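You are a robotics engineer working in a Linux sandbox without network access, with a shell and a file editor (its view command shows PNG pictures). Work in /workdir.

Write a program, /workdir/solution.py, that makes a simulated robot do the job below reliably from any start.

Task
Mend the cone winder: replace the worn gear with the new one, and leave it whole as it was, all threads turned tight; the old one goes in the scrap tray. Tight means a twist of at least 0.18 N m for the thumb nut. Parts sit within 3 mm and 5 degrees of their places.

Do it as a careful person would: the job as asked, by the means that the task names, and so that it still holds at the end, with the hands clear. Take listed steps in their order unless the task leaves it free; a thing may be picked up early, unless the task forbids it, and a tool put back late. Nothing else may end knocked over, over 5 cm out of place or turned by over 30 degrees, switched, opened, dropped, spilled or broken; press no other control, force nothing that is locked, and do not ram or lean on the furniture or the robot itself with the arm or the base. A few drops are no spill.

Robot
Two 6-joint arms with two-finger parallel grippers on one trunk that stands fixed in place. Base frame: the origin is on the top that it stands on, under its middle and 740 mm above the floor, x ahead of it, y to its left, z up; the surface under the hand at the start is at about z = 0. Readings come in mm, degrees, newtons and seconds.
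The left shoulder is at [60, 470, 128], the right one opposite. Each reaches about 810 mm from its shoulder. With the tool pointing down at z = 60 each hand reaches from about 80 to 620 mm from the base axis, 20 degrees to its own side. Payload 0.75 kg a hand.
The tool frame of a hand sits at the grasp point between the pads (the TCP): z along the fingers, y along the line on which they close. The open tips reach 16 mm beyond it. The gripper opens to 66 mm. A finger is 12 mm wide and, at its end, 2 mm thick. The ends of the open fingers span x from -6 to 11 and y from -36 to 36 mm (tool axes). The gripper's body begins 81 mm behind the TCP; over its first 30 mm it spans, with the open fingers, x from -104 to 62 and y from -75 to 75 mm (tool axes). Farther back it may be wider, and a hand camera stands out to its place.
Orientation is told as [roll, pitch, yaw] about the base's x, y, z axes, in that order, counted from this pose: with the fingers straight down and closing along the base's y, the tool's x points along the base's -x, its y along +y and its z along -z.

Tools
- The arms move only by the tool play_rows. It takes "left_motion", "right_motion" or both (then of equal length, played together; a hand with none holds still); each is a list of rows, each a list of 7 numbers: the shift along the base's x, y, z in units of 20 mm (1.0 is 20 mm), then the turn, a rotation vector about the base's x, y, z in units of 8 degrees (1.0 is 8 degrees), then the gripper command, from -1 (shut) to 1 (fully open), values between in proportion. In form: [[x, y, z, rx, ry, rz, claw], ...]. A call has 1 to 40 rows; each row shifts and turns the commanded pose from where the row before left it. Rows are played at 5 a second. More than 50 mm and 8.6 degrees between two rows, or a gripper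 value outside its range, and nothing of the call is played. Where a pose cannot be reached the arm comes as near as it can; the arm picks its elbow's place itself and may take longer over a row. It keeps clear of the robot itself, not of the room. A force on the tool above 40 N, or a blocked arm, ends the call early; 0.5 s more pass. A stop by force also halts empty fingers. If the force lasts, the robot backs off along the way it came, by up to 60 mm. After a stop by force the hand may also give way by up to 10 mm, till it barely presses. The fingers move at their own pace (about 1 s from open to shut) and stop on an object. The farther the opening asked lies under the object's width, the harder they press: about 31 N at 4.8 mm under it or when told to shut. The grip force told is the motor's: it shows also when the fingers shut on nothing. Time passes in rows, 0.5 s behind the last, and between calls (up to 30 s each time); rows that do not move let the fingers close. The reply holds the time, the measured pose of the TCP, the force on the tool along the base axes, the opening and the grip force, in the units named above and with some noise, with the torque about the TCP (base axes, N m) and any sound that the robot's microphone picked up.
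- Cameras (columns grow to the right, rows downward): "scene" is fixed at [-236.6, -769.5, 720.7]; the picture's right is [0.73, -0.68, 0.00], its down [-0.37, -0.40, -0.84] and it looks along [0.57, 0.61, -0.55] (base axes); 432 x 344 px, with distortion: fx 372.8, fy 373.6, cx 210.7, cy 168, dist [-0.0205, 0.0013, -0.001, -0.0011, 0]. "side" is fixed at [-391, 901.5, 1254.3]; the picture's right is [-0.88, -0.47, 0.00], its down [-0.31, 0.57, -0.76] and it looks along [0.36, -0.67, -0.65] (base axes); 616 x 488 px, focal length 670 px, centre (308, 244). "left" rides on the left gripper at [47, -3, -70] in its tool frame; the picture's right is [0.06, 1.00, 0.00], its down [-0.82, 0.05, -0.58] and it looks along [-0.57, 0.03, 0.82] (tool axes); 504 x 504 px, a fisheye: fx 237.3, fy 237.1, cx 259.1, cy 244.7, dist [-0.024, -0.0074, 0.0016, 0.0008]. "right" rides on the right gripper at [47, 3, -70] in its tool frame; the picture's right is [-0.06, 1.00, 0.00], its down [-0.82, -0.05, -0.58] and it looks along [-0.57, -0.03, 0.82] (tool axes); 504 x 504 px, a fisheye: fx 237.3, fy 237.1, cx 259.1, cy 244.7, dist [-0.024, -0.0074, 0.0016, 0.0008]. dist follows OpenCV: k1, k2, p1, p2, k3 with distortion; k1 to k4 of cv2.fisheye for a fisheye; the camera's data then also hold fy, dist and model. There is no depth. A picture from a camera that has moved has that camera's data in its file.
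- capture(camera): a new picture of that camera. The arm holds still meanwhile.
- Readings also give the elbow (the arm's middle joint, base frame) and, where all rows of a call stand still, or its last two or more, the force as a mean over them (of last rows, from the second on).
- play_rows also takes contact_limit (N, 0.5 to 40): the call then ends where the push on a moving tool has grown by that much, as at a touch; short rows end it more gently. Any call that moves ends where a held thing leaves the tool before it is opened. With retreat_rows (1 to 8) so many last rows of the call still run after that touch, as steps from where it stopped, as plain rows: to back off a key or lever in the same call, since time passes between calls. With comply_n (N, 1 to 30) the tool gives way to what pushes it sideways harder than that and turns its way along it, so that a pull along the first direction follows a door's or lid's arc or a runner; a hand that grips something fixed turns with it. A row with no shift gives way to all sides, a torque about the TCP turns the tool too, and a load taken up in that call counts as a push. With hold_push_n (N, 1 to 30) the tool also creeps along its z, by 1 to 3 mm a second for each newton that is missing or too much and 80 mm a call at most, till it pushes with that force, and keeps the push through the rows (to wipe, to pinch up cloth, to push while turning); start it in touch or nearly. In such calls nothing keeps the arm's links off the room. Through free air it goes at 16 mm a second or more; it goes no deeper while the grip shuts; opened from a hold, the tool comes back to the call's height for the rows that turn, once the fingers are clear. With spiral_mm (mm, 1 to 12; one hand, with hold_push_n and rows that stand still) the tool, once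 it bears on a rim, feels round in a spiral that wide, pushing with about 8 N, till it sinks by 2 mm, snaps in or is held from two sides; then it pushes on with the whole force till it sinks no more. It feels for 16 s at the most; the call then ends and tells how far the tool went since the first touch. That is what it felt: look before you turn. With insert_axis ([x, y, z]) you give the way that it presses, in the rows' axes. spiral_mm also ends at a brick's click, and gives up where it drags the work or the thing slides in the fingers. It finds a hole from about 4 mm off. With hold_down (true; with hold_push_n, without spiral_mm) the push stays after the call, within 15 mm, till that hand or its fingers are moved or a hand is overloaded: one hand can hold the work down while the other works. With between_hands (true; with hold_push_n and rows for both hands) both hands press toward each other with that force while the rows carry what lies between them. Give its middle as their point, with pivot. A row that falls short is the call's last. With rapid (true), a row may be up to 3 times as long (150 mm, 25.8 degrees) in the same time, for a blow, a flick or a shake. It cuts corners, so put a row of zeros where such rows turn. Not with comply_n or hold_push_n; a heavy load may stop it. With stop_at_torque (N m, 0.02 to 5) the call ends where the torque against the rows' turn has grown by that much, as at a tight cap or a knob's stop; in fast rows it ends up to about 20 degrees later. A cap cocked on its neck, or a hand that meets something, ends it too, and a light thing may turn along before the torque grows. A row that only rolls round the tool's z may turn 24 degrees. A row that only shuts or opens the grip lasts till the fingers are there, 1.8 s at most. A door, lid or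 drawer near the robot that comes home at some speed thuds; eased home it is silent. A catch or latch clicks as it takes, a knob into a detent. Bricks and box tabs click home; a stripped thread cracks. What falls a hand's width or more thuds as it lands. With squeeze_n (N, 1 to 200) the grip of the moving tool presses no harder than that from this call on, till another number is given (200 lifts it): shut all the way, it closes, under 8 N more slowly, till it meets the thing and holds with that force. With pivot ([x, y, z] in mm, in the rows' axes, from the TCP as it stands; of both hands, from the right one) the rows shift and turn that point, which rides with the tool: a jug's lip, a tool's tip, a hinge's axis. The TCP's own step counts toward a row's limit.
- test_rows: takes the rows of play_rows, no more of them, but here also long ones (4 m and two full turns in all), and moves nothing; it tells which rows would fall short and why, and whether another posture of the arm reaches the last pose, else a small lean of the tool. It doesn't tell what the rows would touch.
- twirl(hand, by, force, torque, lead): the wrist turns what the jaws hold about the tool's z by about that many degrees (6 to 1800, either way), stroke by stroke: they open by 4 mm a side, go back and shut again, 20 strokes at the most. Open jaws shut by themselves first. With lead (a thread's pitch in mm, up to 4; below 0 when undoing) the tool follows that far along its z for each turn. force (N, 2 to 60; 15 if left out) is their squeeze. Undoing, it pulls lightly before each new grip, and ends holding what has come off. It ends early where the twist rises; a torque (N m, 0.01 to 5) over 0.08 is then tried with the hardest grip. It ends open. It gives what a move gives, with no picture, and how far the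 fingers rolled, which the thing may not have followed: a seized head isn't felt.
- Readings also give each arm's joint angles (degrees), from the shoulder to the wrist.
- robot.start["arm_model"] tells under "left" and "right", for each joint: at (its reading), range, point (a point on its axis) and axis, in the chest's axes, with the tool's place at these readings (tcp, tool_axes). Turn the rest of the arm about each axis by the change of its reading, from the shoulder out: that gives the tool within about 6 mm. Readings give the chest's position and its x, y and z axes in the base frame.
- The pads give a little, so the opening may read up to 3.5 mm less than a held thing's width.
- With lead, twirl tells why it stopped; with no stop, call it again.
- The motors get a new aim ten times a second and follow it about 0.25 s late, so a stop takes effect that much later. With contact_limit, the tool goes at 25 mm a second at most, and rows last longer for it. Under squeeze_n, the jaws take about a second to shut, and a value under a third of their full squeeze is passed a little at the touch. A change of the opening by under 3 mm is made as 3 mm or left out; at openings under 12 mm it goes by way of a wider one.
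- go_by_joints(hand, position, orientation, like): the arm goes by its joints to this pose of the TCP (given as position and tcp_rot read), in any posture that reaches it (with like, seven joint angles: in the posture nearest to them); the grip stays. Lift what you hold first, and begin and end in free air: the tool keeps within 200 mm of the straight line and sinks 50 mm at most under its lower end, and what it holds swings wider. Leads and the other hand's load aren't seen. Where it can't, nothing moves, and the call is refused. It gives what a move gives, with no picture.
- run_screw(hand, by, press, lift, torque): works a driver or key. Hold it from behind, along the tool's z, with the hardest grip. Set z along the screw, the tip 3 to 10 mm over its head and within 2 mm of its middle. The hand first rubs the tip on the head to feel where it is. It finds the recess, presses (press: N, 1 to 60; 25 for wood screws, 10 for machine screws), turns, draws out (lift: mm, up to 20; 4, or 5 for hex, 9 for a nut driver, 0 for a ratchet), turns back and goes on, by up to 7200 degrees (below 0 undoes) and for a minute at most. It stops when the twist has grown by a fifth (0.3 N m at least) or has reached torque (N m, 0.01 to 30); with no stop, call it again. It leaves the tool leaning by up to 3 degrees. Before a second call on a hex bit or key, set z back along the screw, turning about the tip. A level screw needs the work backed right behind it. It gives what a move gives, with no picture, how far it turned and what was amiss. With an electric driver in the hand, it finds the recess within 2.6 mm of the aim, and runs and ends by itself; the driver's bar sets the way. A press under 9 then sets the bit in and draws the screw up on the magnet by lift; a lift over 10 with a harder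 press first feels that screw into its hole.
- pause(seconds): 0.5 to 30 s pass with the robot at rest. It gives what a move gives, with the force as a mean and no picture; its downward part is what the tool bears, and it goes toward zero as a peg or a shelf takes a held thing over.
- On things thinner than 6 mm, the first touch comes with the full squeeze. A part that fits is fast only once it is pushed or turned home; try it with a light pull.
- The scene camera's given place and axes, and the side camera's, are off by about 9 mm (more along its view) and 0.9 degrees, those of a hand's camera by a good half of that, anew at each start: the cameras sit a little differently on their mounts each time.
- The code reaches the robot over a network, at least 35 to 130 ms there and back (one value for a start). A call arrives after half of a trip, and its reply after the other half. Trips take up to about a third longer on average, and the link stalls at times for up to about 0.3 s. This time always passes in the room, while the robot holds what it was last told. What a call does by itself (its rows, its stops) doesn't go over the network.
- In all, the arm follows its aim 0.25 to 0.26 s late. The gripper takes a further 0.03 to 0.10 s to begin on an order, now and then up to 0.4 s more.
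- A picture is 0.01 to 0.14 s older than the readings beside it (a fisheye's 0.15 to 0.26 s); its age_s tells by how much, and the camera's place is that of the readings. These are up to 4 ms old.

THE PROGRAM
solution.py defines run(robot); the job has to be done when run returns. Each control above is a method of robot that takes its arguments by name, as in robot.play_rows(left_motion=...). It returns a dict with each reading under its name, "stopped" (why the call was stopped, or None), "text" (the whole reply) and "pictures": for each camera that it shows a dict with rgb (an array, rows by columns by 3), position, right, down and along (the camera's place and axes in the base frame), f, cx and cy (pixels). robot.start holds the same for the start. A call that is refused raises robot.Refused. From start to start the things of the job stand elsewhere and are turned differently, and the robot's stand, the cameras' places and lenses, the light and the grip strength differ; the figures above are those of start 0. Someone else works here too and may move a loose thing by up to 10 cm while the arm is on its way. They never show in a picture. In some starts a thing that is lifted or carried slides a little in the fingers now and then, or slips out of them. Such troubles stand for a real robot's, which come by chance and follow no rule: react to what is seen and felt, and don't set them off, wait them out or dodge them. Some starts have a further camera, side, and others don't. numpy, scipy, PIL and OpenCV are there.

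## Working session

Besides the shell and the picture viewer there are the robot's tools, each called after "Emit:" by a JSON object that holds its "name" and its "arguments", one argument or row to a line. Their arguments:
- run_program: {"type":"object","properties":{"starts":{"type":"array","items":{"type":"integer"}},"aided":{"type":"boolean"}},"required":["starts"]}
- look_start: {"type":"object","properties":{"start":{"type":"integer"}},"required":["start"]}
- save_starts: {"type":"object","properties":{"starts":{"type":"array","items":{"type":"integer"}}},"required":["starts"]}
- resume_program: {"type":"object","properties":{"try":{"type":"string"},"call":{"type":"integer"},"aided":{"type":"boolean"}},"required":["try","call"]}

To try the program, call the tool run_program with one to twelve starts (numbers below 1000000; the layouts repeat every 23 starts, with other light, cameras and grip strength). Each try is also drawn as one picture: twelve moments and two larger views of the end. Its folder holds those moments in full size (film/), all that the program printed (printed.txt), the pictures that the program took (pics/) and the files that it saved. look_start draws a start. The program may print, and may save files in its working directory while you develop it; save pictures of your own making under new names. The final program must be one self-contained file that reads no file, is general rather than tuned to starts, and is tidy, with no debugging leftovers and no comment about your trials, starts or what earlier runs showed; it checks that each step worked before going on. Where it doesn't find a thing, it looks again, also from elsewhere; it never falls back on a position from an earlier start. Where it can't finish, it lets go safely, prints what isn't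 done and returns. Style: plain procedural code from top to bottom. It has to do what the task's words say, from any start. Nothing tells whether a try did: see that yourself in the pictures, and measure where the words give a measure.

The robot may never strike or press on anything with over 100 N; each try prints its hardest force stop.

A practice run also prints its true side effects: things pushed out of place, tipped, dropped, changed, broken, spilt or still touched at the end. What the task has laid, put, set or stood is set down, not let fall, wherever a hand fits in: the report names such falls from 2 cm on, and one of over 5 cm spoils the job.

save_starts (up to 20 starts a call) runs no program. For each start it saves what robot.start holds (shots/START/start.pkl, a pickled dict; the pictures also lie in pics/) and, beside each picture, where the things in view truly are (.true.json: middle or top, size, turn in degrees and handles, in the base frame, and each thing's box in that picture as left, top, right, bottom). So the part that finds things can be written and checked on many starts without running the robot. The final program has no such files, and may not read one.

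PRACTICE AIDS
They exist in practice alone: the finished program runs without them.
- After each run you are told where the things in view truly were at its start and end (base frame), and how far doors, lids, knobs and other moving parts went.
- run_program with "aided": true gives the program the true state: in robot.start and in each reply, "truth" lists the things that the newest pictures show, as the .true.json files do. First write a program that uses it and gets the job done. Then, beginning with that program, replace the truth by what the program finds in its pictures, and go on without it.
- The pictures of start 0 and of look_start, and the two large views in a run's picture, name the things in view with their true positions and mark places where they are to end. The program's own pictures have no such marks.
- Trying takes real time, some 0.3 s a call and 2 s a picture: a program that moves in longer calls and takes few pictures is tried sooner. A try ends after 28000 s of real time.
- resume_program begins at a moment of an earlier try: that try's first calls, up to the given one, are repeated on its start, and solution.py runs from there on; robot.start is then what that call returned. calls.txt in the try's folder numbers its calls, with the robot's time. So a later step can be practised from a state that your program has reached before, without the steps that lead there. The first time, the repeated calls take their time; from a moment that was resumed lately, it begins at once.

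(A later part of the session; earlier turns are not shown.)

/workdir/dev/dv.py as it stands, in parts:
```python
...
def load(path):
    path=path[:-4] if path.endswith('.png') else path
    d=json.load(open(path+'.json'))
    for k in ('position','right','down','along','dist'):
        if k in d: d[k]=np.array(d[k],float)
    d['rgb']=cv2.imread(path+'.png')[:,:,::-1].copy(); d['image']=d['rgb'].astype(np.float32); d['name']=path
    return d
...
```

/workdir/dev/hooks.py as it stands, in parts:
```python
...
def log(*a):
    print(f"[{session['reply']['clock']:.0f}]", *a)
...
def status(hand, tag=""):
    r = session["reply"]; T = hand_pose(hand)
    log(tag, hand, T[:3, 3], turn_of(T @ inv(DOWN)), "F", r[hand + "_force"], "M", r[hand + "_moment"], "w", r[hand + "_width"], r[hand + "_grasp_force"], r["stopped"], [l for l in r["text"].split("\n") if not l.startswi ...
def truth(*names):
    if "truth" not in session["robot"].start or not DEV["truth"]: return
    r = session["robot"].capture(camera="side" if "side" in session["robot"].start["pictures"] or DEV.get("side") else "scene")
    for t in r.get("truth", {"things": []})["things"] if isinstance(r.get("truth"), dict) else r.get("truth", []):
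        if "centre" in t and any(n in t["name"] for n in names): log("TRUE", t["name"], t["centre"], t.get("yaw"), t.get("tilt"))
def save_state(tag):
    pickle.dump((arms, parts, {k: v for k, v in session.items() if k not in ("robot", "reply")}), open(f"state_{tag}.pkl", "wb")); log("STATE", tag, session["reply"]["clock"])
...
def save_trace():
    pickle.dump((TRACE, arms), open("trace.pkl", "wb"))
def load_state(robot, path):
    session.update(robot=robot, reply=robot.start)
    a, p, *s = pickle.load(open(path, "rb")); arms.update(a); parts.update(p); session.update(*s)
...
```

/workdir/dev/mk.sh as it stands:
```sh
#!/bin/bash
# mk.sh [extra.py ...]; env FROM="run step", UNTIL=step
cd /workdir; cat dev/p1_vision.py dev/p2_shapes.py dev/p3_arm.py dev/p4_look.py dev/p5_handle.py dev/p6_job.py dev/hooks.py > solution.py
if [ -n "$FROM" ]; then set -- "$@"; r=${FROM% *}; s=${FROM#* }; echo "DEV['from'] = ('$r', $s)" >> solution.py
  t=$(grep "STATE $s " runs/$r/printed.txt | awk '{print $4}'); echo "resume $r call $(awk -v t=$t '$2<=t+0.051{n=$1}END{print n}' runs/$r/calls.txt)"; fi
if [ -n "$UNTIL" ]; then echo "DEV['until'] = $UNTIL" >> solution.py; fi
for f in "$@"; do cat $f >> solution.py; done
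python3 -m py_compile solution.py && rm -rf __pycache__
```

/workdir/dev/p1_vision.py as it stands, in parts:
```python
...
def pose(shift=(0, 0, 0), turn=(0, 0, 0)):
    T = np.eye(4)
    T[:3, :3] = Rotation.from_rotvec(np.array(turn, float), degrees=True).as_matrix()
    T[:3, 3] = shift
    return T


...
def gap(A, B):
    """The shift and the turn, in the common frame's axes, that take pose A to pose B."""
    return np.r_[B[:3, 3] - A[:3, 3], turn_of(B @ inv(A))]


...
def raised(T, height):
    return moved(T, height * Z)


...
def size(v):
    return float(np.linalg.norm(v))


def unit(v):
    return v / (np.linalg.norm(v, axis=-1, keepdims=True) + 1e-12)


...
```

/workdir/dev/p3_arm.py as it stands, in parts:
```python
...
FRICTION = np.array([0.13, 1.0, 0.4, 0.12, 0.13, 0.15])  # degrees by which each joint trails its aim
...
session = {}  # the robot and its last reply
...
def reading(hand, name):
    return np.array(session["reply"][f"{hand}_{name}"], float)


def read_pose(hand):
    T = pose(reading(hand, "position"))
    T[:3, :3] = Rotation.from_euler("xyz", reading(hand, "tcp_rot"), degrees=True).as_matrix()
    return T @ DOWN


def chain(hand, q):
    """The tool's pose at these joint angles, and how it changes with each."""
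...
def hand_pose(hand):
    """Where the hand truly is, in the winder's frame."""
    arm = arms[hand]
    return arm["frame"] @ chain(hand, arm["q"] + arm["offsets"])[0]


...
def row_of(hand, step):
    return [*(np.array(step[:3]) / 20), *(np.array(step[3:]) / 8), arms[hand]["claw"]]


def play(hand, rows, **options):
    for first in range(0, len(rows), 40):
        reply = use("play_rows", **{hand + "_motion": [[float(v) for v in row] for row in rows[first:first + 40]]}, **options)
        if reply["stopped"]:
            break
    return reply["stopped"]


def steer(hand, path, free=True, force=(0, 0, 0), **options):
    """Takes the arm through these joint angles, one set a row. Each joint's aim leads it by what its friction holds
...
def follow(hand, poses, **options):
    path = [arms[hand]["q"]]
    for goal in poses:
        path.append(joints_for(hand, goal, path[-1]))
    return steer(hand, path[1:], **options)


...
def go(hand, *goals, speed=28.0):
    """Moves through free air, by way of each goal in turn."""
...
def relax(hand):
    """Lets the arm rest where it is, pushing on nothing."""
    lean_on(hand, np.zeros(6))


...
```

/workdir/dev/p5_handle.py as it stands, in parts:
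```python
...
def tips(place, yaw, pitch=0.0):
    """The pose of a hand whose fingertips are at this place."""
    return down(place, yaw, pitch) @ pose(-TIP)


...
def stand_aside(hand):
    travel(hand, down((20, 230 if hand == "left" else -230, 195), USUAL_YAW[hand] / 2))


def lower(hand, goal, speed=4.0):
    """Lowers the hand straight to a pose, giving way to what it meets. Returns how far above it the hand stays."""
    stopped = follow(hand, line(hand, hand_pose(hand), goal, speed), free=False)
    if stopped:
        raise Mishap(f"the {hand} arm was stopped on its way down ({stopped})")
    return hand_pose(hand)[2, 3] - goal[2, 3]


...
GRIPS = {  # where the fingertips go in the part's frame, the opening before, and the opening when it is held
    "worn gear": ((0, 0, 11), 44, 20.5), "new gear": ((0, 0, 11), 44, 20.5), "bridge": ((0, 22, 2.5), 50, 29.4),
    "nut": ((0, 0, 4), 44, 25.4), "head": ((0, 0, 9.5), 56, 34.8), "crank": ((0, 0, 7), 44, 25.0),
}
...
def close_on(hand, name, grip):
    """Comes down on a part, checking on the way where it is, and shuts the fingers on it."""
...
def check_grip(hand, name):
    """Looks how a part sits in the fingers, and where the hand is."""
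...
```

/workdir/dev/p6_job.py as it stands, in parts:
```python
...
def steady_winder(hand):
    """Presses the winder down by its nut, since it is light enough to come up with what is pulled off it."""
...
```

```bash
cd /workdir && cat > /tmp/t2.py <<'EOF'
import pickle,sys,numpy as np
np.set_printoptions(precision=2,suppress=True,linewidth=200)
T,arms=pickle.load(open(f'/workdir/runs/{sys.argv[1]}/trace.pkl','rb')); h=sys.argv[2]; a,b=float(sys.argv[3]),float(sys.argv[4])
for i,t in enumerate(T):
    c=t['reply']['clock']
    if a<=c<=b and h+'_motion' in t['args']:
        nxt=T[i+1]['aim'][h] if i+1<len(T) else t['aim'][h]
        print(c,len(t['args'][h+'_motion']),'dq',t['q'][h]-T[i-1]['q'][h],'daim',nxt-t['aim'][h],'lead',nxt-t['q'][h],t['true'][h][:3,3],t['reply'][h+'_force'])
print(arms[h]['friction'])
EOF
python3 /tmp/t2.py 023_start0 right 97 121; python3 /tmp/t2.py 023_start0 right 224 265
```

```text
97.2 1 dq [ 1.06  1.14 -0.28 -0.14 -1.23  0.55] daim [ 0.76  1.35 -0.74  0.01 -0.95  0.52] lead [ 0.02  0.   -0.85  0.35 -0.27 -0.19] [ -1.61 -61.71 103.74] [-1.4, -2.8, -0.5]
98.6 4 dq [-0.51  1.05  0.33  1.23 -1.12 -1.99] daim [-0.69  0.98  1.23  1.15 -1.45 -1.93] lead [-0.16 -0.07  0.05  0.27 -0.59 -0.13] [  2.28 -61.46  95.63] [-0.5, 0.4, 1.0]
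99.6 2 dq [-0.09  0.48  0.25  0.91 -0.32 -0.31] daim [0.   0.48 0.   0.55 0.27 0.  ] lead [-0.07 -0.06 -0.2  -0.08 -0.01  0.18] [  1.73 -61.19  91.5 ] [-0.6, 1.1, 0.9]
100.6 2 dq [ 0.04  0.    0.17  0.12 -0.24 -0.73] daim [ 0.    0.14  0.    0.2   0.13 -0.74] lead [-0.11  0.08 -0.37 -0.    0.35  0.17] [  1.44 -61.2   90.81] [-0.7, -0.4, 1.4]
101.7 2 dq [ 0.01  0.04 -0.07 -0.47 -0.14  0.72] daim [ 0.1  -1.07  0.   -0.07 -0.86  0.09] lead [-0.02 -1.04 -0.29  0.4  -0.37 -0.46] [  2.62 -61.37  90.58] [0.1, 0.1, 0.0]
102.9 1 dq [ 0.14  0.03 -0.05  0.58 -0.24 -0.76] daim [0. 0. 0. 0. 0. 0.] lead [-0.16 -1.06 -0.24 -0.18 -0.13  0.3 ] [  1.71 -59.3   91.45] [0.9, 0.8, -0.5]
104.1 3 dq [ 0.24 -0.1  -0.09 -1.04  0.06  1.23] daim [-0.   -1.27 -0.76 -0.55  0.13  1.02] lead [-0.4  -2.23 -0.91  0.31 -0.05  0.08] [  1.46 -59.68  91.76] [-1.8, -0.1, -6.5]
105.4 3 dq [-0.21 -0.02  0.07  0.61  0.25 -0.75] daim [-0.24 -0.29 -0.21  1.    0.12 -0.99] lead [-0.43 -2.5  -1.18  0.69 -0.18 -0.16] [  1.3  -60.25  91.86] [-2.4, 2.8, -16.6]
106.6 3 dq [-0.09 -0.   -0.04  0.24  0.16 -0.32] daim [-0.03 -0.28 -0.28  0.38 -0.11 -0.22] lead [-0.37 -2.78 -1.42  0.83 -0.45 -0.06] [  1.32 -60.27  92.23] [-3.5, -0.9, -17.2]
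107.8 3 dq [ 0.23 -0.02 -0.13 -0.87 -0.03  1.08] daim [ 0.43 -0.32 -0.27 -1.45 -0.21  1.31] lead [-0.17 -3.08 -1.57  0.25 -0.63  0.17] [  1.27 -60.17  92.32] [-2.9, -1.5, -12.5]
109.1 3 dq [-0.01  0.01 -0.03  0.19  0.11 -0.76] daim [-0.3  -0.3  -0.15  0.96 -0.17 -0.92] lead [-0.46 -3.39 -1.69  1.02 -0.91  0.01] [  0.88 -59.98  92.49] [-3.5, -0.8, -16.4]
110.3 3 dq [-0.15 -0.    0.03  0.58  0.01 -0.14] daim [-0.16 -0.33 -0.14  0.75 -0.26 -0.14] lead [-0.47 -3.71 -1.85  1.2  -1.18  0.01] [  1.11 -59.75  92.93] [-4.6, -4.4, -18.1]
111.5 3 dq [-0.04  0.1  -0.14  0.12 -0.13  1.09] daim [-0.01 -0.37 -0.2   0.13 -0.2   1.16] lead [-0.44 -4.18 -1.91  1.2  -1.24  0.08] [  2.   -58.87  93.25] [-6.9, -6.3, -18.8]
112.8 3 dq [ 0.21 -0.33  0.18 -1.18  0.01 -0.26] daim [ 0.03 -0.49  1.93 -1.95  1.04 -0.99] lead [-0.62 -4.33 -0.16  0.43 -0.22 -0.65] [  1.55 -60.64  93.68] [2.0, 9.4, -13.3]
114.0 3 dq [-0.19  0.03 -0.    0.7   0.21 -0.95] daim [-0.18 -0.19 -0.87  1.11  0.06 -0.67] lead [-0.62 -4.55 -1.03  0.84 -0.37 -0.37] [  1.39 -60.61  93.98] [-0.8, 6.3, -19.0]
115.2 3 dq [-0.18  0.03 -0.02  0.6   0.14  0.85] daim [ 0.01 -0.25 -0.33  0.38 -0.13  1.8 ] lead [-0.43 -4.83 -1.33  0.61 -0.64  0.58] [  1.63 -60.48  94.41] [-3.1, 3.1, -20.6]
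116.5 3 dq [ 0.42 -0.16  0.   -1.31 -0.35  0.1 ] daim [ 0.62 -0.31 -0.34 -1.6  -0.2  -0.47] lead [-0.23 -4.98 -1.68  0.32 -0.49  0.01] [  1.34 -60.32  94.69] [-1.1, 4.0, -17.9]
117.7 3 dq [-0.36  0.49 -0.73  0.9   0.98 -0.63] daim [-0.3   4.71 -0.37  1.01  0.49 -0.53] lead [-0.17 -0.76 -1.32  0.43 -0.98  0.11] [  2.1  -58.91  95.08] [-6.5, -7.8, -4.7]
118.8 2 dq [ 0.02  0.   -0.01 -0.14 -0.01  0.56] daim [ 0.02 -0.27  1.01 -1.08  0.71  0.91] lead [-0.17 -1.03 -0.3  -0.52 -0.26  0.46] [  2.2  -58.99  95.  ] [-3.1, 0.6, 0.7]
120.6 6 dq [-0.07 -2.08 -1.09 -2.2   2.43  2.71] daim [ 0.27 -3.15 -1.9  -2.12  2.69  2.89] lead [ 0.17 -2.1  -1.11 -0.44  0.    0.64] [  2.79 -61.73 113.87] [-0.2, -0.4, -2.0]
[0.11 0.97 0.64 0.08 0.08 0.15]
224.4 17 dq [   0.24    0.11   -0.37   -0.02    0.69 -329.08] daim [   0.    0.    0.    0.    0. -330.] lead [-0.13 -0.89 -0.33  0.09 -0.53 -1.02] [-3.21 -4.64 88.39] [-2.0, -2.4, 8.5]
225.6 2 dq [-0.02 -0.12  0.2   0.05 -0.2  -0.33] daim [ 0.23  0.14 -0.37 -0.01  0.98  0.61] lead [ 0.12 -0.64 -0.89  0.03  0.66 -0.08] [-3.21 -4.74 88.4 ] [-1.4, -2.8, 4.0]
227.1 1 dq [-0.01  0.01 -0.   -0.   -0.01 -0.01] daim [0. 0. 0. 0. 0. 0.] lead [ 0.13 -0.65 -0.89  0.03  0.67 -0.07] [-3.11 -4.74 88.3 ] [1.7, 2.1, 0.3]
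231.2 17 dq [  0.02   0.03  -0.13   0.09   0.53 329.67] daim [  0.   0.   0.   0.   0. 330.] lead [ 0.11 -0.68 -0.76 -0.06  0.13  0.26] [-4.11 -5.75 88.73] [-2.2, -5.3, -1.5]
232.2 2 dq [-0.   -0.09  0.06 -0.6  -0.85  0.14] daim [ 0.    0.    0.   -0.67 -1.04  0.  ] lead [ 0.11 -0.59 -0.83 -0.14 -0.06  0.12] [-1.13 -4.01 89.21] [-1.8, -3.4, 0.2]
233.2 2 dq [ 0.01  0.85 -0.1   0.   -0.34  0.11] daim [ 0.    0.94  0.    0.   -0.26  0.  ] lead [ 0.09 -0.5  -0.72 -0.14  0.03  0.01] [-0.82 -3.07 82.03] [-1.7, -6.2, -1.0]
234.3 2 dq [-0.03 -0.47 -0.2  -0.04  0.04  0.07] daim [ 0.   -2.49  0.    0.    0.36  0.  ] lead [ 0.12 -2.51 -0.53 -0.1   0.34 -0.06] [-0.03 -2.22 87.33] [1.9, 3.8, 1.1]
235.3 2 dq [-0.04 -0.28  0.03  0.05  0.05 -0.04] daim [ 0.   -0.09  0.    0.    0.36  0.  ] lead [ 0.16 -2.33 -0.56 -0.15  0.66 -0.02] [ 0.07 -2.4  89.67] [2.7, 5.1, -0.8]
236.3 2 dq [ 0.06 -0.02  0.05 -0.13  0.46 -0.02] daim [0.   2.18 0.   0.   0.28 0.  ] lead [ 0.1  -0.13 -0.61 -0.02  0.48 -0.  ] [-0.73 -4.   89.61] [-0.6, -2.1, 1.0]
237.4 2 dq [ 0.01  0.29  0.04  0.02 -0.02  0.01] daim [ 0.    0.16  0.    0.   -0.39  0.  ] lead [ 0.09 -0.27 -0.65 -0.04  0.11 -0.01] [-1.02 -4.23 86.75] [-1.6, -3.2, -0.3]
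238.4 2 dq [-0.03 -0.09  0.1   0.   -0.43 -0.04] daim [ 0.   -2.17  0.    0.   -0.26  0.  ] lead [ 0.12 -2.35 -0.75 -0.04  0.28  0.03] [-0.33 -3.32 87.01] [-0.1, 2.1, -1.3]
239.5 2 dq [-0.02 -0.42  0.02  0.03 -0.11  0.07] daim [ 0.   -0.13  0.    0.    0.    0.  ] lead [ 0.14 -2.07 -0.77 -0.07  0.39 -0.04] [-0.04 -2.79 90.69] [2.2, 6.1, 1.0]
240.5 2 dq [ 0.05  0.32 -0.12 -0.05 -0.   -0.04] daim [0.   2.24 0.   0.   0.   0.  ] lead [ 0.09 -0.14 -0.65 -0.02  0.39  0.  ] [-0.14 -2.41 88.46] [-0.5, -0.6, 0.6]
241.5 2 dq [-0.01  0.2   0.1   0.02  0.43 -0.  ] daim [0.   0.   0.   0.   0.33 0.  ] lead [ 0.1  -0.34 -0.75 -0.04  0.29  0.  ] [-0.92 -4.33 86.15] [-2.4, -3.5, -1.0]
242.6 2 dq [ 0.    0.01  0.01 -0.01 -0.01 -0.19] daim [ 0.   -0.8   0.06 -0.02 -0.08 -0.4 ] lead [ 0.1  -1.14 -0.7  -0.06  0.23 -0.21] [-0.92 -4.33 86.05] [0.9, 0.5, 0.5]
243.6 1 dq [ 0.02  0.02 -0.03  0.1   0.04  0.01] daim [0. 0. 0. 0. 0. 0.] lead [ 0.08 -1.16 -0.67 -0.15  0.19 -0.22] [-1.42 -4.14 86.04] [1.5, 2.7, 0.1]
247.6 17 dq [   0.15    0.03   -0.28   -0.08    0.35 -329.38] daim [   0.    0.    0.    0.    0. -330.] lead [-0.07 -1.19 -0.39 -0.08 -0.16 -0.84] [-2.45 -3.72 87.22] [-1.8, -2.4, 5.3]
248.8 2 dq [ 0.   -0.02  0.02 -0.02  0.01 -0.39] daim [ 0.15  0.04 -0.27 -0.09  0.34  0.43] lead [ 0.08 -1.13 -0.68 -0.14  0.17 -0.02] [-2.45 -3.81 87.32] [-0.3, -0.4, 4.5]
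249.8 1 dq [0. 0. 0. 0. 0. 0.] daim [0. 0. 0. 0. 0. 0.] lead [ 0.08 -1.13 -0.68 -0.14  0.17 -0.02] [-2.45 -3.81 87.32] [0.4, -0.3, -0.2]
253.8 17 dq [  0.02  -0.04  -0.11  -0.03   0.03 329.26] daim [  0.   0.   0.   0.   0. 330.] lead [ 0.06 -1.09 -0.57 -0.12  0.15  0.72] [-2.35 -3.4  88.24] [-1.5, -3.1, -0.9]
254.9 2 dq [-0.04 -0.    0.01 -0.49 -0.26  1.51] daim [ 0.   -1.18  0.   -0.55 -0.25  0.95] lead [ 0.1  -2.26 -0.58 -0.18  0.16  0.15] [-0.16 -3.39 88.22] [0.9, 2.9, -0.6]
255.9 2 dq [-0.03  0.05 -0.11  0.04  0.18 -0.63] daim [ 0.   -0.12  0.    0.29  0.   -0.99] lead [ 0.12 -2.44 -0.47  0.06 -0.01 -0.21] [-0.15 -3.59 88.3 ] [-0.2, 0.0, -1.6]
256.9 2 dq [-0.   -0.02  0.04 -0.   -0.02 -0.  ] daim [ 0.   -0.12  0.    0.16  0.    0.  ] lead [ 0.13 -2.54 -0.51  0.23  0.   -0.21] [-0.15 -3.69 88.3 ] [0.8, 2.6, -1.0]
258.0 2 dq [ 0.03 -0.45  0.23  0.26 -0.43 -0.3 ] daim [ 0.   -0.12  0.    0.17  0.    0.  ] lead [ 0.09 -2.2  -0.74  0.14  0.43  0.1 ] [-0.97 -2.46 91.18] [1.7, 3.9, -0.2]
259.0 2 dq [ 0.02  0.01 -0.05 -0.    0.04 -0.08] daim [ 0.    2.19  0.   -0.31  0.15  0.  ] lead [ 0.08 -0.02 -0.69 -0.17  0.53  0.18] [-1.07 -2.36 91.38] [0.3, 0.8, -0.3]
260.0 2 dq [ 0.04  0.36  0.1  -0.05  0.14  0.05] daim [ 0.    0.16  0.   -0.21  0.16  0.  ] lead [ 0.04 -0.22 -0.8  -0.33  0.55  0.13] [-1.66 -3.39 87.59] [-1.4, -3.5, 0.2]
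261.1 2 dq [-0.06  0.03 -0.08 -0.52  0.43 -0.  ] daim [ 0.   -2.18  0.   -0.25  0.    0.  ] lead [ 0.1  -2.43 -0.71 -0.05  0.11  0.13] [ 0.05 -5.39 87.78] [2.0, 0.7, -1.0]
262.1 2 dq [ 0.03 -0.2  -0.01  0.25 -0.34 -0.  ] daim [ 0.   -0.18  0.    0.57 -0.44  0.  ] lead [ 0.07 -2.41 -0.7   0.26  0.01  0.13] [-0.46 -3.67 89.64] [0.6, 2.6, -1.0]
263.4 2 dq [ 0.02 -0.03  0.07  0.15 -0.21  0.01] daim [ 0.01  0.99  0.04 -0.12  0.08 -0.16] lead [ 0.06 -1.38 -0.73 -0.    0.3  -0.03] [-0.97 -2.97 89.55] [-0.7, -0.9, -0.9]
264.4 1 dq [ 0.05 -0.04  0.05 -0.07  0.27  0.06] daim [0. 0. 0. 0. 0. 0.] lead [ 0.01 -1.35 -0.78  0.07  0.02 -0.09] [-1.57 -3.97 89.61] [-0.9, 0.4, 0.0]
[0.11 0.97 0.64 0.08 0.08 0.15]
```

```bash
cd /workdir && cat > /tmp/t3.py <<'EOF'
import pickle,sys,numpy as np,glob
for r in ('022_start0','023_start0','012_start0'):
    T,arms=pickle.load(open(f'/workdir/runs/{r}/trace.pkl','rb'))
    for t in T:
        if 'heard' in t['reply']['text']: print(r,t['reply']['clock'],[l for l in t['reply']['text'].split('\n') if 'heard' in l], list(t['args'])[:1])
T,arms=pickle.load(open(f'/workdir/runs/023_start0/trace.pkl','rb'))
for t in T:
    if 102<t['reply']['clock']<121: print(t['reply']['clock'],t['reply']['left_position'],t['reply']['left_force'],t['reply']['right_joint angles'])
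print(T[20]['reply']['text'][:1500])
EOF
python3 /tmp/t3.py; grep -v "^  " runs/00[89]_start1/printed.txt runs/010_start1/printed.txt runs/011_start2/printed.txt | grep -i "pull\|pop" | cut -c1-200 | head -30
```

```text
022_start0 122.9 ['heard: pop'] ['right_motion']
023_start0 120.6 ['heard: pop'] ['right_motion']
023_start0 177.1 ['heard: pop'] ['left_motion']
012_start0 60.1 ['heard: pop'] ['right_motion']
012_start0 100.0 ['heard: pop'] ['left_motion']
102.9 [255.1, 18.0, 106.9] [1.3, -0.4, 23.0] [55.5, 11.9, 0.0, 107.0, 31.8, 42.6, 120.9]
104.1 [255.1, 18.0, 107.0] [0.8, -0.5, 22.4] [55.7, 11.8, 0.0, 106.9, 30.7, 42.7, 122.2]
105.4 [255.1, 17.9, 107.0] [0.9, -1.7, 22.1] [55.5, 11.8, 0.0, 106.9, 31.4, 43.0, 121.4]
106.6 [255.1, 17.9, 107.0] [1.8, -0.8, 22.3] [55.5, 11.8, 0.0, 106.9, 31.6, 43.2, 121.1]
107.8 [255.1, 17.9, 107.0] [1.6, -1.9, 20.9] [55.7, 11.8, 0.0, 106.7, 30.6, 43.1, 122.3]
109.1 [255.1, 17.9, 107.0] [1.4, -0.7, 22.8] [55.6, 11.8, 0.0, 106.7, 30.9, 43.2, 121.4]
110.3 [255.2, 17.9, 107.0] [0.7, -0.9, 22.6] [55.5, 11.8, 0.0, 106.7, 31.4, 43.2, 121.4]
111.5 [255.2, 17.9, 107.0] [0.9, -0.2, 23.4] [55.5, 11.8, 0.0, 106.7, 31.6, 43.1, 122.4]
112.8 [255.2, 17.9, 107.0] [0.5, 0.5, 21.1] [55.6, 11.5, 0.0, 106.8, 30.5, 43.1, 122.0]
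114.0 [255.2, 17.9, 107.0] [1.4, -1.7, 21.0] [55.5, 11.5, 0.0, 106.8, 31.1, 43.4, 121.1]
115.2 [255.2, 17.9, 107.0] [0.8, -2.4, 21.4] [55.3, 11.5, 0.0, 106.8, 31.6, 43.4, 122.2]
116.5 [255.2, 17.9, 107.0] [1.1, -1.7, 20.7] [55.7, 11.4, 0.0, 106.8, 30.3, 43.1, 122.2]
117.7 [255.2, 17.9, 107.0] [1.8, -1.7, 20.1] [55.4, 11.9, 0.0, 106.1, 31.2, 44.0, 121.5]
118.8 [255.2, 17.9, 107.0] [0.5, -0.1, 19.1] [55.4, 11.9, 0.0, 106.1, 31.2, 44.0, 122.0]
120.6 [255.2, 17.9, 107.0] [0.8, -0.7, 19.4] [55.3, 9.9, 0.0, 104.9, 28.9, 46.5, 124.9]
clock: 105.4
left_position: [255.1, 17.9, 107.0]
left_tcp_rot: [3.3, 24.3, 91.6]
left_force: [0.9, -1.7, 22.1]
left_moment: [0.03, 0.11, -0.07]
left_width: 16.2
left_grasp_force: 0.1
left_joint angles: [61.1, 16.7, 0.0, 94.8, 18.4, 49.6, 142.3]
left_elbow: [129.0, 344.9, 397.7]
right_position: [259.2, -55.0, 93.0]
right_tcp_rot: [-3.3, 30.2, -86.6]
right_force: [-2.4, 2.8, -16.6]
right_moment: [-0.02, -0.09, -0.03]
right_width: 34.6
right_grasp_force: 31.1
right_joint angles: [55.5, 11.8, 0.0, 106.9, 31.4, 43.0, 121.4]
right_elbow: [128.1, -371.0, 410.1]
right joints allow a turn about the tool's z of: [50.0, -290.0]
chest position: [0.0, -0.0, 128.0]
chest axes: [[1.0, 0.0, 0.0], [0.0, 1.0, 0.0], [0.0, 0.0, 1.0]]
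```

```bash
cd /workdir && cat >> dev/hooks.py <<'EOF'
def mean_force(hand):
    play(hand, [row_of(hand, np.zeros(6))] * 3); return session["reply"].get(hand + "_mean force")
EOF
cat > dev/e14.py <<'EOF'
def run(robot):
    load_state(robot,'/workdir/runs/022_start0/state_3.pkl')
    h='right'; name='head'
    steady_winder('left')
    close_on(h,name,tips(GRIPS[name][0],-85,30))
    save_state('grip')
    for i in range(16):
        steer(h,[arms[h]['q']]*2,free=False,force=(0,0,2.5)); heard='pop' in session['reply']['text']
        log(i,arms[h]['aim']-arms[h]['q'],reading(h,'force'),mean_force(h),hand_pose(h)[:3,3],heard,'pop' in session['reply']['text'])
        if heard: break
    truth('head','base')
    save_trace()
EOF
dev/mk.sh dev/e14.py
```

```text
(no output)
```

Emit:
{"name": "resume_program", "arguments": {
  "try": "022_start0",
  "call": 34,
  "aided": true
}}

```text
start 0: the program ran to its end; ended at 137 s after 52 calls; force stops 0; side effects: winder nut is still touched; winder head is still touched; picture: runs/024_start0/film.png
truly, at the start (base frame, mm): drive gear middle [255.0, 82.0, 58.0], turned -90.0 degrees; spindle gear middle [255.0, -40.0, 58.0], turned -90.0 degrees; new gear middle [208.0, -172.0, 23.0], turned -121.0 degrees; bridge plate middle [255.0, 30.0, 62.0], turned -90.0 degrees; thumb nut middle [255.0, 10.0, 75.0], turned -90.0 degrees; winding head middle [255.0, -40.0, 104.0], turned -90.0 degrees; winder crank middle [255.0, 99.0, 96.0], turned -90.0 degrees; worn gear middle [255.0, 10.0, 44.0], turned -84.0 degrees; scrap tray top [270.0, -340.0, 15.0], turned -90.0 degrees; cone winder base middle [255.0, 30.0, 44.0], turned -90.0 degrees; cone winder project board middle [320.0, -70.0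, 6.0], turned -90.0 degrees; scrap tray middle [270.0, -340.0, 22.0], turned -90.0 degrees; cone winder leaflet middle [574.0, -405.0, 133.0], turned -90.0 degrees; paper tape roll middle [650.0, 220.0, 8.0], turned -90.0 degrees; blue t-shirt middle [422.0, 421.0, 34.0], its own corners (two of the hem, then the upper outer ends) [[422.0, 352.0, 2.0], [422.0, 409.0, 1.0], [516.0, 450.0, 1.0], [340.0, 362.0, 5.0]], the middle of its top edge [427.0, 512.0, 2.0], 21% lying open; ribbon reel middle [640.0, 315.0, 11.0], turned -20.0 degrees
truly, at the end (base frame, mm): drive gear middle [255.0, 83.0, 58.0], turned -90.0 degrees; spindle gear middle [255.0, -39.0, 58.0], turned -91.0 degrees; new gear middle [208.0, -172.0, 23.0], turned -121.0 degrees; bridge plate middle [255.0, 31.0, 62.0], turned -90.0 degrees; thumb nut middle [255.0, 11.0, 75.0], turned -90.0 degrees; winding head middle [256.0, -36.0, 106.0], turned -91.0 degrees; winder crank middle [255.0, 100.0, 96.0], turned -90.0 degrees; worn gear middle [255.0, 11.0, 44.0], turned -84.0 degrees; scrap tray top [270.0, -340.0, 15.0], turned -90.0 degrees; cone winder base middle [255.0, 31.0, 44.0], turned -90.0 degrees; cone winder project board middle [320.0, -70.0, 6.0], turned -90.0 degrees; scrap tray middle [270.0, -340.0, 22.0], turned -90.0 degrees; blue t-shirt middle [422.0, 421.0, 34.0], its own corners (two of the hem, then the upper outer ends) [[422.0, 352.0, 2.0], [422.0, 409.0, 1.0], [516.0, 450.0, 1.0], [340.0, 362.0, 5.0]], the middle of its top edge [427.0, 512.0, 2.0], 21% lying open
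e69/0.96 cr7/1.00 [ 0.5  -0.08  0.03 -0.02 -0.11 -0.03] [  1. -87. 129.] [-0.33  0.02  0.22] [-0.02 -0.   -0.  ]
[93] look right bo100/0.91 ba114/0.83 br51/1.00 nu28/0.38 he52/0.98 cr14/1.00 [-0.01 -0.23  0.17 -0.06 -0.07 -0.02] [  2. -71. 108.] [-0.23  0.05  0.16] [-0.04 -0.01  0.01]
[101] shut head right [  0.63 -61.18  90.77] [ 22.32  23.94 -83.15] F [1.9, 0.2, 2.0] M [-0.1, 0.03, 0.08] w 34.8 31.5 None []
[101] STATE grip 100.7
[103] 0 [ 0.06 -1.41 -0.2   0.18 -0.1  -0.19] [ 1.8 -0.1  0.8] [1.01, 0.43, -0.03] [  0.73 -61.18  90.77] False False
[105] 1 [ 0.1  -1.68 -0.29  0.25 -0.31 -0.1 ] [ 1.4  0.4 -0.9] [1.08, 0.94, -0.96] [  0.74 -61.19  90.75] False False
[108] 2 [ 0.09 -1.93 -0.41  0.41 -0.4  -0.11] [ 0.8 -0.8 -2.4] [0.11, -0.17, -2.18] [  0.74 -61.09  90.75] False False
[110] 3 [ 0.06 -2.12 -0.59  0.5  -0.34 -0.26] [ 1.2 -0.6 -2.7] [1.49, -0.36, -2.27] [  0.85 -60.72  91.05] False False
[112] 4 [ 0.08 -2.33 -0.77  0.52 -0.38 -0.14] [ 1.2 -3.  -8.7] [0.77, -1.52, -8.46] [  0.84 -60.71  91.16] False False
[114] 5 [ 0.1  -2.58 -0.89  0.62 -0.53 -0.17] [ 0.  -2.8 -6.2] [0.16, -2.03, -6.79] [  0.54 -60.3   91.06] False False
[117] 6 [ 0.   -2.83 -0.96  0.97 -0.63 -0.67] [ -2.1  -3.7 -10.8] [-1.07, -2.5, -10.05] [  0.63 -60.38  91.17] False False
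[119] 7 [ 0.   -3.05 -1.11  1.15 -0.74 -0.35] [ -1.   -2.1 -14. ] [-1.38, -2.02, -13.5] [  0.75 -60.6   91.22] False False
[121] 8 [ 0.12 -3.31 -1.23  0.98 -1.    0.  ] [  0.1  -3.4 -14.6] [-0.5, -2.57, -14.13] [  0.65 -60.61  91.24] False False
[123] 9 [ 0.11 -3.53 -1.38  1.14 -1.04 -0.45] [ -1.2  -4.7 -14.4] [-1.36, -3.96, -14.73] [  0.75 -60.52  91.34] False False
[126] 10 [ 0.08 -3.75 -1.55  1.33 -1.08 -0.58] [ -1.7  -4.5 -15.4] [-1.31, -4.63, -15.59] [  0.75 -60.41  91.34] False False
[128] 11 [ 0.06 -4.03 -1.59  1.43 -1.16 -0.05] [ -1.1  -5.9 -17.7] [-0.71, -5.92, -17.86] [  0.95 -59.93  91.74] False False
[130] 12 [ 0.   -4.17 -1.84  1.6  -0.99 -0.44] [ -2.1  -7.6 -17.7] [-1.34, -7.07, -17.6] [  1.04 -59.52  91.87] False False
[132] 13 [ 0.04 -4.43 -1.98  1.55 -1.07 -0.33] [ -2.5  -9.2 -20.6] [-2.77, -8.65, -19.86] [  1.04 -59.44  91.96] False False
[135] 14 [ 0.11 -4.69 -2.08  1.52 -1.19 -0.22] [ -3.1  -8.  -21. ] [-2.83, -8.29, -20.01] [  1.36 -59.36  92.14] False False
[137] 15 [ 0.15 -4.98 -1.99  1.52 -1.54 -0.04] [ -1.9  -8.9 -20.6] [-2.38, -8.11, -19.99] [  1.56 -58.67  92.91] False False
[137] TRUE winding head [256.0, -36.0, 106.0] -91.0 4
[137] TRUE cone winder base [255.0, 31.0, 44.0] -90.0 0
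```

```bash
cd /workdir && cat > dev/e15.py <<'EOF'
def run(robot):
    load_state(robot,'/workdir/runs/024_start0/state_grip.pkl')
    h='right'; name='head'; start=hand_pose(h); arm=arms[h]
    for height in (28,40,50):
        lower(h,raised(start,height) if height==28 else raised(hand_pose(h),12),5); status(h,'pull'); truth('head','base')
        if hand_pose(h)[2,3]>start[2,3]+18: break
    check_grip(h,name)
    relax('left'); go('left',hand_pose('left')@pose(-60*Z),speed=14); stand_aside('left')
    go(h,tips((0,-20,130),-85)); relax(h)
    rng=np.random.default_rng(0); OUT=[]
    def aims(path):
        P=[chain(h,a)[0] for a in [arm['aim']]+path]
        play(h,[row_of(h,gap(A,B)) for A,B in zip(P,P[1:])]); arm['aim']=path[-1]
    for j in (4,3,1,0):
        base=arm['aim'].copy(); e=np.eye(6)[j]; f=FRICTION[j]
        for back,rows in ((0.6,1),(1.0,1),(1.0,3),(2.0,2)):
            if j in (0,1): back/=2
            for k in range(8):
                d=rng.uniform(-.15,.15); T0=read_pose(h)
                end=base+e*(d+f); far=base+e*(-back-f)
                aims([far,far]+[far+(end-far)*(i+1)/rows for i in range(rows)])
                J=chain(h,arm['q'])[1][:3]; u=unit(J[:,j])
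                OUT.append((j,back,rows,d,(read_pose(h)[:3,3]-chain(h,base)[0][:3,3])@u-d*size(J[:,j]),size(J[:,j]),*(read_pose(h)[:3,3]-T0[:3,3]-u*((read_pose(h)[:3,3]-T0[:3,3])@u))))
        relax(h)
    np.save('out.npy',OUT)
    save_trace()
EOF
dev/mk.sh dev/e15.py; awk '$2<=100.75{n=$1}END{print n}' runs/024_start0/calls.txt; head -3 runs/024_start0/calls.txt
```

```text
53
1 4.2 s play_rows
2 5.2 s go_by_joints
3 6.1 s play_rows
```

Emit:
{"name": "resume_program", "arguments": {
  "try": "024_start0",
  "call": 53,
  "aided": true
}}

```text
start 0: the program ran to its end; ended at 299 s after 142 calls; force stops 0; side effects: winder head is still touched; picture: runs/025_start0/film.png
truly, at the start (base frame, mm): drive gear middle [255.0, 82.0, 58.0], turned -90.0 degrees; spindle gear middle [255.0, -40.0, 58.0], turned -90.0 degrees; new gear middle [208.0, -172.0, 23.0], turned -121.0 degrees; bridge plate middle [255.0, 30.0, 62.0], turned -90.0 degrees; thumb nut middle [255.0, 10.0, 75.0], turned -90.0 degrees; winding head middle [255.0, -40.0, 104.0], turned -90.0 degrees; winder crank middle [255.0, 99.0, 96.0], turned -90.0 degrees; worn gear middle [255.0, 10.0, 44.0], turned -84.0 degrees; scrap tray top [270.0, -340.0, 15.0], turned -90.0 degrees; cone winder base middle [255.0, 30.0, 44.0], turned -90.0 degrees; cone winder project board middle [320.0, -70.0, 6.0], turned -90.0 degrees; scrap tray middle [270.0, -340.0, 22.0], turned -90.0 degrees; cone winder leaflet middle [574.0, -405.0, 133.0], turned -90.0 degrees; paper tape roll middle [650.0, 220.0, 8.0], turned -90.0 degrees; blue t-shirt middle [422.0, 421.0, 34.0], its own corners (two of the hem, then the upper outer ends) [[422.0, 352.0, 2.0], [422.0, 409.0,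 1.0], [516.0, 450.0, 1.0], [340.0, 362.0, 5.0]], the middle of its top edge [427.0, 512.0, 2.0], 21% lying open; ribbon reel middle [640.0, 315.0, 11.0], turned -20.0 degrees
truly, at the end (base frame, mm): drive gear middle [255.0, 82.0, 58.0], turned -90.0 degrees; spindle gear middle [255.0, -40.0, 58.0], turned -91.0 degrees; new gear middle [208.0, -172.0, 23.0], turned -121.0 degrees; bridge plate middle [255.0, 30.0, 62.0], turned -90.0 degrees; thumb nut middle [255.0, 10.0, 75.0], turned -90.0 degrees; winding head middle [249.0, -2.0, 142.0], turned -95.0 degrees; winder crank middle [255.0, 99.0, 96.0], turned -90.0 degrees; worn gear middle [255.0, 10.0, 44.0], turned -84.0 degrees; scrap tray top [270.0, -340.0, 15.0], turned -90.0 degrees; cone winder base middle [255.0, 30.0, 44.0], turned -90.0 degrees; cone winder project board middle [320.0, -70.0, 6.0], turned -90.0 degrees; blue t-shirt middle [422.0, 421.0, 34.0], its own corners (two of the hem, then the upper outer ends) [[422.0, 352.0, 2.0], [422.0, 409.0, 1.0], [516.0, 450.0, 1.0], [340.0, 362.0, 5.0]], the middle of its top edge [427.0, 512.0, 2.0], 21% lying open; scrap tray middle [270.0, -340.0, 22.0], turned -90.0 degrees; ribbon reel middle [640.0, 315.0, 11.0], turned -20.0 degrees; paper tape roll middle [650.0, 220.0, 8.0], turned -90.0 degrees; yarn cake middle [630.0, 430.0, 30.0], turned -70.0 degrees
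[103] pull right [ -0.04 -64.99  96.07] [ 19.7   23.24 -84.13] F [6.2, 10.5, -18.4] M [-0.01, -0.09, -0.12] w 34.6 30.8 None []
[103] TRUE winding head [253.0, -43.0, 107.0] -95.0 5
[103] TRUE cone winder base [255.0, 30.0, 44.0] -90.0 0
[104] pull right [ -1.03 -63.71 128.97] [ 22.07  23.7  -83.46] F [-0.1, 0.0, -3.3] M [0.08, -0.06, -0.01] w 34.4 30.0 None ['heard: pop']
[104] TRUE winding head [251.0, -42.0, 139.0] -96.0 8
[104] TRUE cone winder base [255.0, 30.0, 44.0] -90.0 0
[104] look right bo69/0.87 ba60/0.83 br25/0.86 nu25/0.52 cr0/0.00 [0.13 0.   0.09 0.02 0.08 0.01] [ -1. -64. 129.] [-0.11 -0.01  0.07] [-0.05 -0.01  0.02]
[104] grip head 32 0.34 [ 3.85  0.06  1.34 -0.03 17.9  -0.01]
[109] travel left [ -0.  31. 150.] [ 20. 230. 195.] 45 at 195
```

```bash
cd /workdir && python3 - <<'EOF'
import numpy as np
np.set_printoptions(precision=2,suppress=True,linewidth=200)
O=np.load('runs/025_start0/out.npy')
for i in range(0,len(O),8):
    o=O[i:i+8]; print(o[0,:3],o[0,5].round(1),o[:,4],'mean %.2f sd %.2f'%(o[1:,4].mean(),o[1:,4].std()),'cross',np.linalg.norm(o[1:,6:],axis=1).mean().round(2))
EOF
```

```text
[4.  0.6 1. ] 3.5 [ 0.02  0.66  0.29 -0.42  0.03 -0.46 -1.37 -1.08] mean -0.34 sd 0.67 cross 0.28
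[4. 1. 1.] 3.5 [ 0.03 -0.35  0.52 -1.32  0.14 -1.46  0.84 -0.39] mean -0.29 sd 0.81 cross 0.54
[4. 1. 3.] 3.5 [-0.71 -0.16 -1.61  0.08  1.39 -0.72 -0.56 -0.84] mean -0.34 sd 0.86 cross 0.52
[4. 2. 2.] 3.5 [ 1.84  1.41 -0.75  0.47  0.16  0.3  -1.46 -0.19] mean -0.01 sd 0.85 cross 0.53
[3.  0.6 1. ] 3.5 [-0.29 -0.98 -0.23  0.25 -0.35 -0.69 -0.36 -0.56] mean -0.42 sd 0.36 cross 0.42
[3. 1. 1.] 3.5 [-1.25 -0.31 -1.17 -0.42 -1.24 -1.21 -1.07 -0.77] mean -0.89 sd 0.36 cross 0.54
[3. 1. 3.] 3.5 [-0.59 -0.72 -0.33 -0.5   0.33 -1.06 -0.83 -0.67] mean -0.54 sd 0.42 cross 0.49
[3. 2. 2.] 3.5 [-0.35 -0.51  0.03  0.15 -0.51 -0.43 -0.12 -1.04] mean -0.35 sd 0.38 cross 0.43
[1.  0.3 1. ] 8.5 [13.51 14.09 16.14 16.81 17.38 16.9  15.1  15.66] mean 16.01 sd 1.07 cross 1.31
[1.  0.5 1. ] 8.5 [14.51 14.98 13.36 12.54 13.79 12.61 14.18 12.68] mean 13.45 sd 0.85 cross 0.78
[1.  0.5 3. ] 8.5 [12.63 16.02 13.25 14.39 15.69 14.   13.81 14.99] mean 14.59 sd 0.94 cross 0.76
[1. 1. 2.] 8.5 [12.64 12.46 11.86 13.77 11.84 14.9  14.18 13.54] mean 13.22 sd 1.10 cross 0.67
[0.  0.3 1. ] 8.5 [-0.12 -0.83 -1.34 -1.21  0.69  0.63  0.04 -0.16] mean -0.31 sd 0.77 cross 0.45
[0.  0.5 1. ] 8.5 [-0.84  0.5  -0.7  -0.14  0.79  0.14 -1.46 -2.26] mean -0.45 sd 1.02 cross 0.38
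[0.  0.5 3. ] 8.5 [-1.11 -1.65 -0.24 -1.59 -0.12 -0.39 -1.23 -2.5 ] mean -1.10 sd 0.82 cross 0.49
[0. 1. 2.] 8.5 [-2.14 -0.44 -1.38 -0.52 -1.48 -1.12 -1.42 -0.56] mean -0.99 sd 0.43 cross 1.05
```

```bash
cd /workdir && cat > dev/e15.py <<'EOF'
def run(robot):
    load_state(robot,'/workdir/runs/024_start0/state_grip.pkl')
    h='right'; name='head'; start=hand_pose(h); arm=arms[h]
    for k in range(8):
        follow(h,[raised(start,4*(i+1)+8*k-(start[2,3]-start[2,3])*0) for i in range(2)] if False else [hand_pose(h)],free=False) if False else None
        break
    lower(h,raised(start,40),5); status(h,'pull'); truth('head','base')
    check_grip(h,name)
    relax('left'); go('left',hand_pose('left')@pose(-60*Z),speed=14); stand_aside('left')
    go(h,tips((0,-20,130),-85)); relax(h); save_state('air')
    rng=np.random.default_rng(0)
    def aims(path):
        P=[chain(h,a)[0] for a in [arm['aim']]+path]
        play(h,[row_of(h,gap(A,B)) for A,B in zip(P,P[1:])]); arm['aim']=path[-1]
    for j in (4,3):
        base=arm['aim'].copy(); e=np.eye(6)[j]; u=unit(chain(h,arm['q'])[1][:3,j]); P0=read_pose(h)[:3,3]
        out=[]
        for a in list(np.arange(0,1.61,.08))+list(np.arange(1.6,-1.61,-.08))+list(np.arange(-1.6,0.01,.08)):
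            aims([base+e*a]); out.append((read_pose(h)[:3,3]-P0)@u)
        log('creep',j,np.array(out))
        for a in (0.3,0.45,0.6,0.8):
            out=[]
            for sign in (1,1,1,-1,-1,-1,1,-1):
                c=arm['aim'].copy(); P=read_pose(h)[:3,3]
                aims([c+e*a*sign,c]); d=(read_pose(h)[:3,3]-P)@u; out.append(d*sign); aims([c+e*d/3.5])
            log('pulse',j,a,np.array(out))
    save_trace()
EOF
dev/mk.sh dev/e15.py
```

```text
(no output)
```

Emit:
{"name": "resume_program", "arguments": {
  "try": "024_start0",
  "call": 53,
  "aided": true
}}

```text
start 0: the program ran to its end; ended at 374 s after 302 calls; force stops 0; side effects: winder head is still touched; picture: runs/026_start0/film.png
truly, at the start (base frame, mm): drive gear middle [255.0, 82.0, 58.0], turned -90.0 degrees; spindle gear middle [255.0, -40.0, 58.0], turned -90.0 degrees; new gear middle [208.0, -172.0, 23.0], turned -121.0 degrees; bridge plate middle [255.0, 30.0, 62.0], turned -90.0 degrees; thumb nut middle [255.0, 10.0, 75.0], turned -90.0 degrees; winding head middle [255.0, -40.0, 104.0], turned -90.0 degrees; winder crank middle [255.0, 99.0, 96.0], turned -90.0 degrees; worn gear middle [255.0, 10.0, 44.0], turned -84.0 degrees; scrap tray top [270.0, -340.0, 15.0], turned -90.0 degrees; cone winder base middle [255.0, 30.0, 44.0], turned -90.0 degrees; cone winder project board middle [320.0, -70.0, 6.0], turned -90.0 degrees; scrap tray middle [270.0, -340.0, 22.0], turned -90.0 degrees; cone winder leaflet middle [574.0, -405.0, 133.0], turned -90.0 degrees; paper tape roll middle [650.0, 220.0, 8.0], turned -90.0 degrees; blue t-shirt middle [422.0, 421.0, 34.0], its own corners (two of the hem, then the upper outer ends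) [[422.0, 352.0, 2.0], [422.0, 409.0, 1.0], [516.0, 450.0, 1.0], [340.0, 362.0, 5.0]], the middle of its top edge [427.0, 512.0, 2.0], 21% lying open; ribbon reel middle [640.0, 315.0, 11.0], turned -20.0 degrees
truly, at the end (base frame, mm): drive gear middle [255.0, 82.0, 58.0], turned -90.0 degrees; spindle gear middle [255.0, -40.0, 58.0], turned -90.0 degrees; new gear middle [208.0, -172.0, 23.0], turned -121.0 degrees; bridge plate middle [255.0, 30.0, 62.0], turned -90.0 degrees; thumb nut middle [255.0, 10.0, 75.0], turned -90.0 degrees; winding head middle [238.0, 2.0, 150.0], turned -95.0 degrees; winder crank middle [255.0, 99.0, 96.0], turned -90.0 degrees; worn gear middle [255.0, 10.0, 44.0], turned -84.0 degrees; scrap tray top [270.0, -340.0, 15.0], turned -90.0 degrees; cone winder base middle [255.0, 30.0, 44.0], turned -90.0 degrees; cone winder project board middle [320.0, -70.0, 6.0], turned -90.0 degrees; blue t-shirt middle [422.0, 421.0, 34.0], its own corners (two of the hem, then the upper outer ends) [[422.0, 352.0, 2.0], [422.0, 409.0, 1.0], [516.0, 450.0, 1.0], [340.0, 362.0, 5.0]], the middle of its top edge [427.0, 512.0, 2.0], 21% lying open; scrap tray middle [270.0, -340.0, 22.0], turned -90.0 degrees; ribbon reel middle [640.0, 315.0, 11.0], turned -20.0 degrees; paper tape roll middle [650.0, 220.0, 8.0], turned -90.0 degrees; yarn cake middle [630.0, 430.0, 30.0], turned -70.0 degrees
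[104] pull right [ -0.39 -63.25 129.31] [ 22.03  23.99 -83.29] F [0.4, 0.2, -2.4] M [0.07, -0.02, -0.05] w 34.5 30.8 None ['heard: pop']
[104] TRUE winding head [252.0, -42.0, 140.0] -95.0 8
[104] TRUE cone winder base [255.0, 30.0, 44.0] -90.0 0
[104] look right bo67/0.86 ba59/0.82 br24/0.86 nu17/0.37 cr0/0.00 [-0.12 -0.16  0.27  0.05  0.06 -0.03] [ -0. -63. 129.] [-0.2   0.03  0.05] [-0.05 -0.01  0.02]
[104] grip head 6 0.2 [-0.3   0.    0.26  0.    0.23  0.  ]
[108] travel left [  0.  30. 152.] [ 20. 230. 195.] 45 at 195
[115] STATE air 115.2
[185] creep 4 [ 0.    0.    0.    0.06  0.06  1.63  1.63  1.63  1.63  1.63  1.63  3.19  3.28  3.28  3.51  3.6   3.6   3.6   5.26  5.35  5.21  5.21  5.21  5.21  5.21  5.48  4.68  4.68  4.68  4.42  4.42  3.52  3.52
  3.52  3.52  1.76  1.67  1.67  1.46  1.46  0.59  0.32  0.32  0.23  0.23  0.23 -1.29 -1.29 -1.29 -1.29 -1.34 -2.73 -2.86 -2.86 -2.86 -3.26 -3.37 -4.34 -4.47 -4.76 -4.67 -4.67 -4.67 -4.71 -5.35 -5.57
 -5.57 -5.57 -5.57 -4.86 -4.77 -4.77 -4.77 -4.77 -4.1  -4.06 -4.06 -4.06 -1.63 -1.41 -1.41 -1.41 -1.41]
[200] pulse 4 0.3 [ 1.72  0.22  0.    0.09 -0.    0.09  0.13 -0.  ]
[214] pulse 4 0.45 [-0.18  0.8   1.    0.13  0.09  1.75 -0.23 -0.  ]
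[230] pulse 4 0.6 [0.25 1.3  0.72 0.62 0.45 1.48 1.16 0.03]
[245] pulse 4 0.8 [ 0.95  1.29  0.67 -0.22  0.53  0.45  0.55  0.06]
[314] creep 3 [ 0.    0.   -0.04 -0.08  1.19  1.19  1.19  1.19  1.19  1.19  2.58  2.67  2.67  3.12  3.12  4.36  4.36  4.36  4.36  4.36  5.33  5.37  5.37  5.37  5.36  5.36  5.23  5.23  4.06  4.06  4.07  4.07  4.08
  4.13  2.91  2.91  2.91  2.92  0.92  0.92  0.79  0.01 -1.52 -1.52 -1.52 -1.52 -1.52 -1.52 -1.52 -2.64 -2.64 -2.64 -2.64 -4.03 -4.16 -4.16 -4.16 -4.16 -4.87 -4.87 -4.88 -4.97 -4.97 -4.97 -4.87 -4.87
 -4.87 -4.96 -4.87 -5.01 -4.6  -2.72 -2.76 -2.76 -2.76 -2.76 -2.76 -2.67 -2.66 -1.53 -1.49 -1.49 -1.49]
[329] pulse 3 0.3 [ 1.55  1.58  1.49  0.17 -0.09 -0.09  1.39 -0.31]
[344] pulse 3 0.45 [-0.51 -0.31  0.72  0.12  0.09  1.03 -0.06 -0.26]
[359] pulse 3 0.6 [ 1.2   1.99  1.53 -0.04 -0.   -0.    1.15 -0.  ]
[374] pulse 3 0.8 [1.78 1.81 0.32 1.16 1.27 1.3  0.26 0.62]
```

```bash
cd /workdir && cat > dev/e16.py <<'EOF'
def run(robot):
    load_state(robot,'/workdir/runs/026_start0/state_air.pkl')
    h='right'; arm=arms[h]
    def aims(path):
        P=[chain(h,a)[0] for a in [arm['aim']]+path]
        play(h,[row_of(h,gap(A,B)) for A,B in zip(P,P[1:])]); arm['aim']=path[-1]
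    r=np.eye(6)[5]
    for j,amp,step,w in ((4,1.0,.1,2),(3,1.0,.1,2),(1,1.8,.15,2)):
        base=arm['aim'].copy(); e=np.eye(6)[j]; u=unit(chain(h,arm['q'])[1][:3,j]); P0=read_pose(h)[:3,3]
        out=[];cross=[]
        for a in list(np.arange(0,amp+.01,step))+list(np.arange(amp,-amp-.01,-step))+list(np.arange(-amp,0.01,step)):
            aims([base+e*a+w*r,base+e*a]); d=read_pose(h)[:3,3]-P0; out.append(d@u); cross.append(size(d-u*(d@u)))
        log('creep',j,np.array(out).round(1).tolist()); log('cross',np.array(cross).round(1).tolist())
    save_trace()
EOF
dev/mk.sh dev/e16.py; awk '$2<=115.25{n=$1}END{print n}' runs/026_start0/calls.txt
```

```text
61
```

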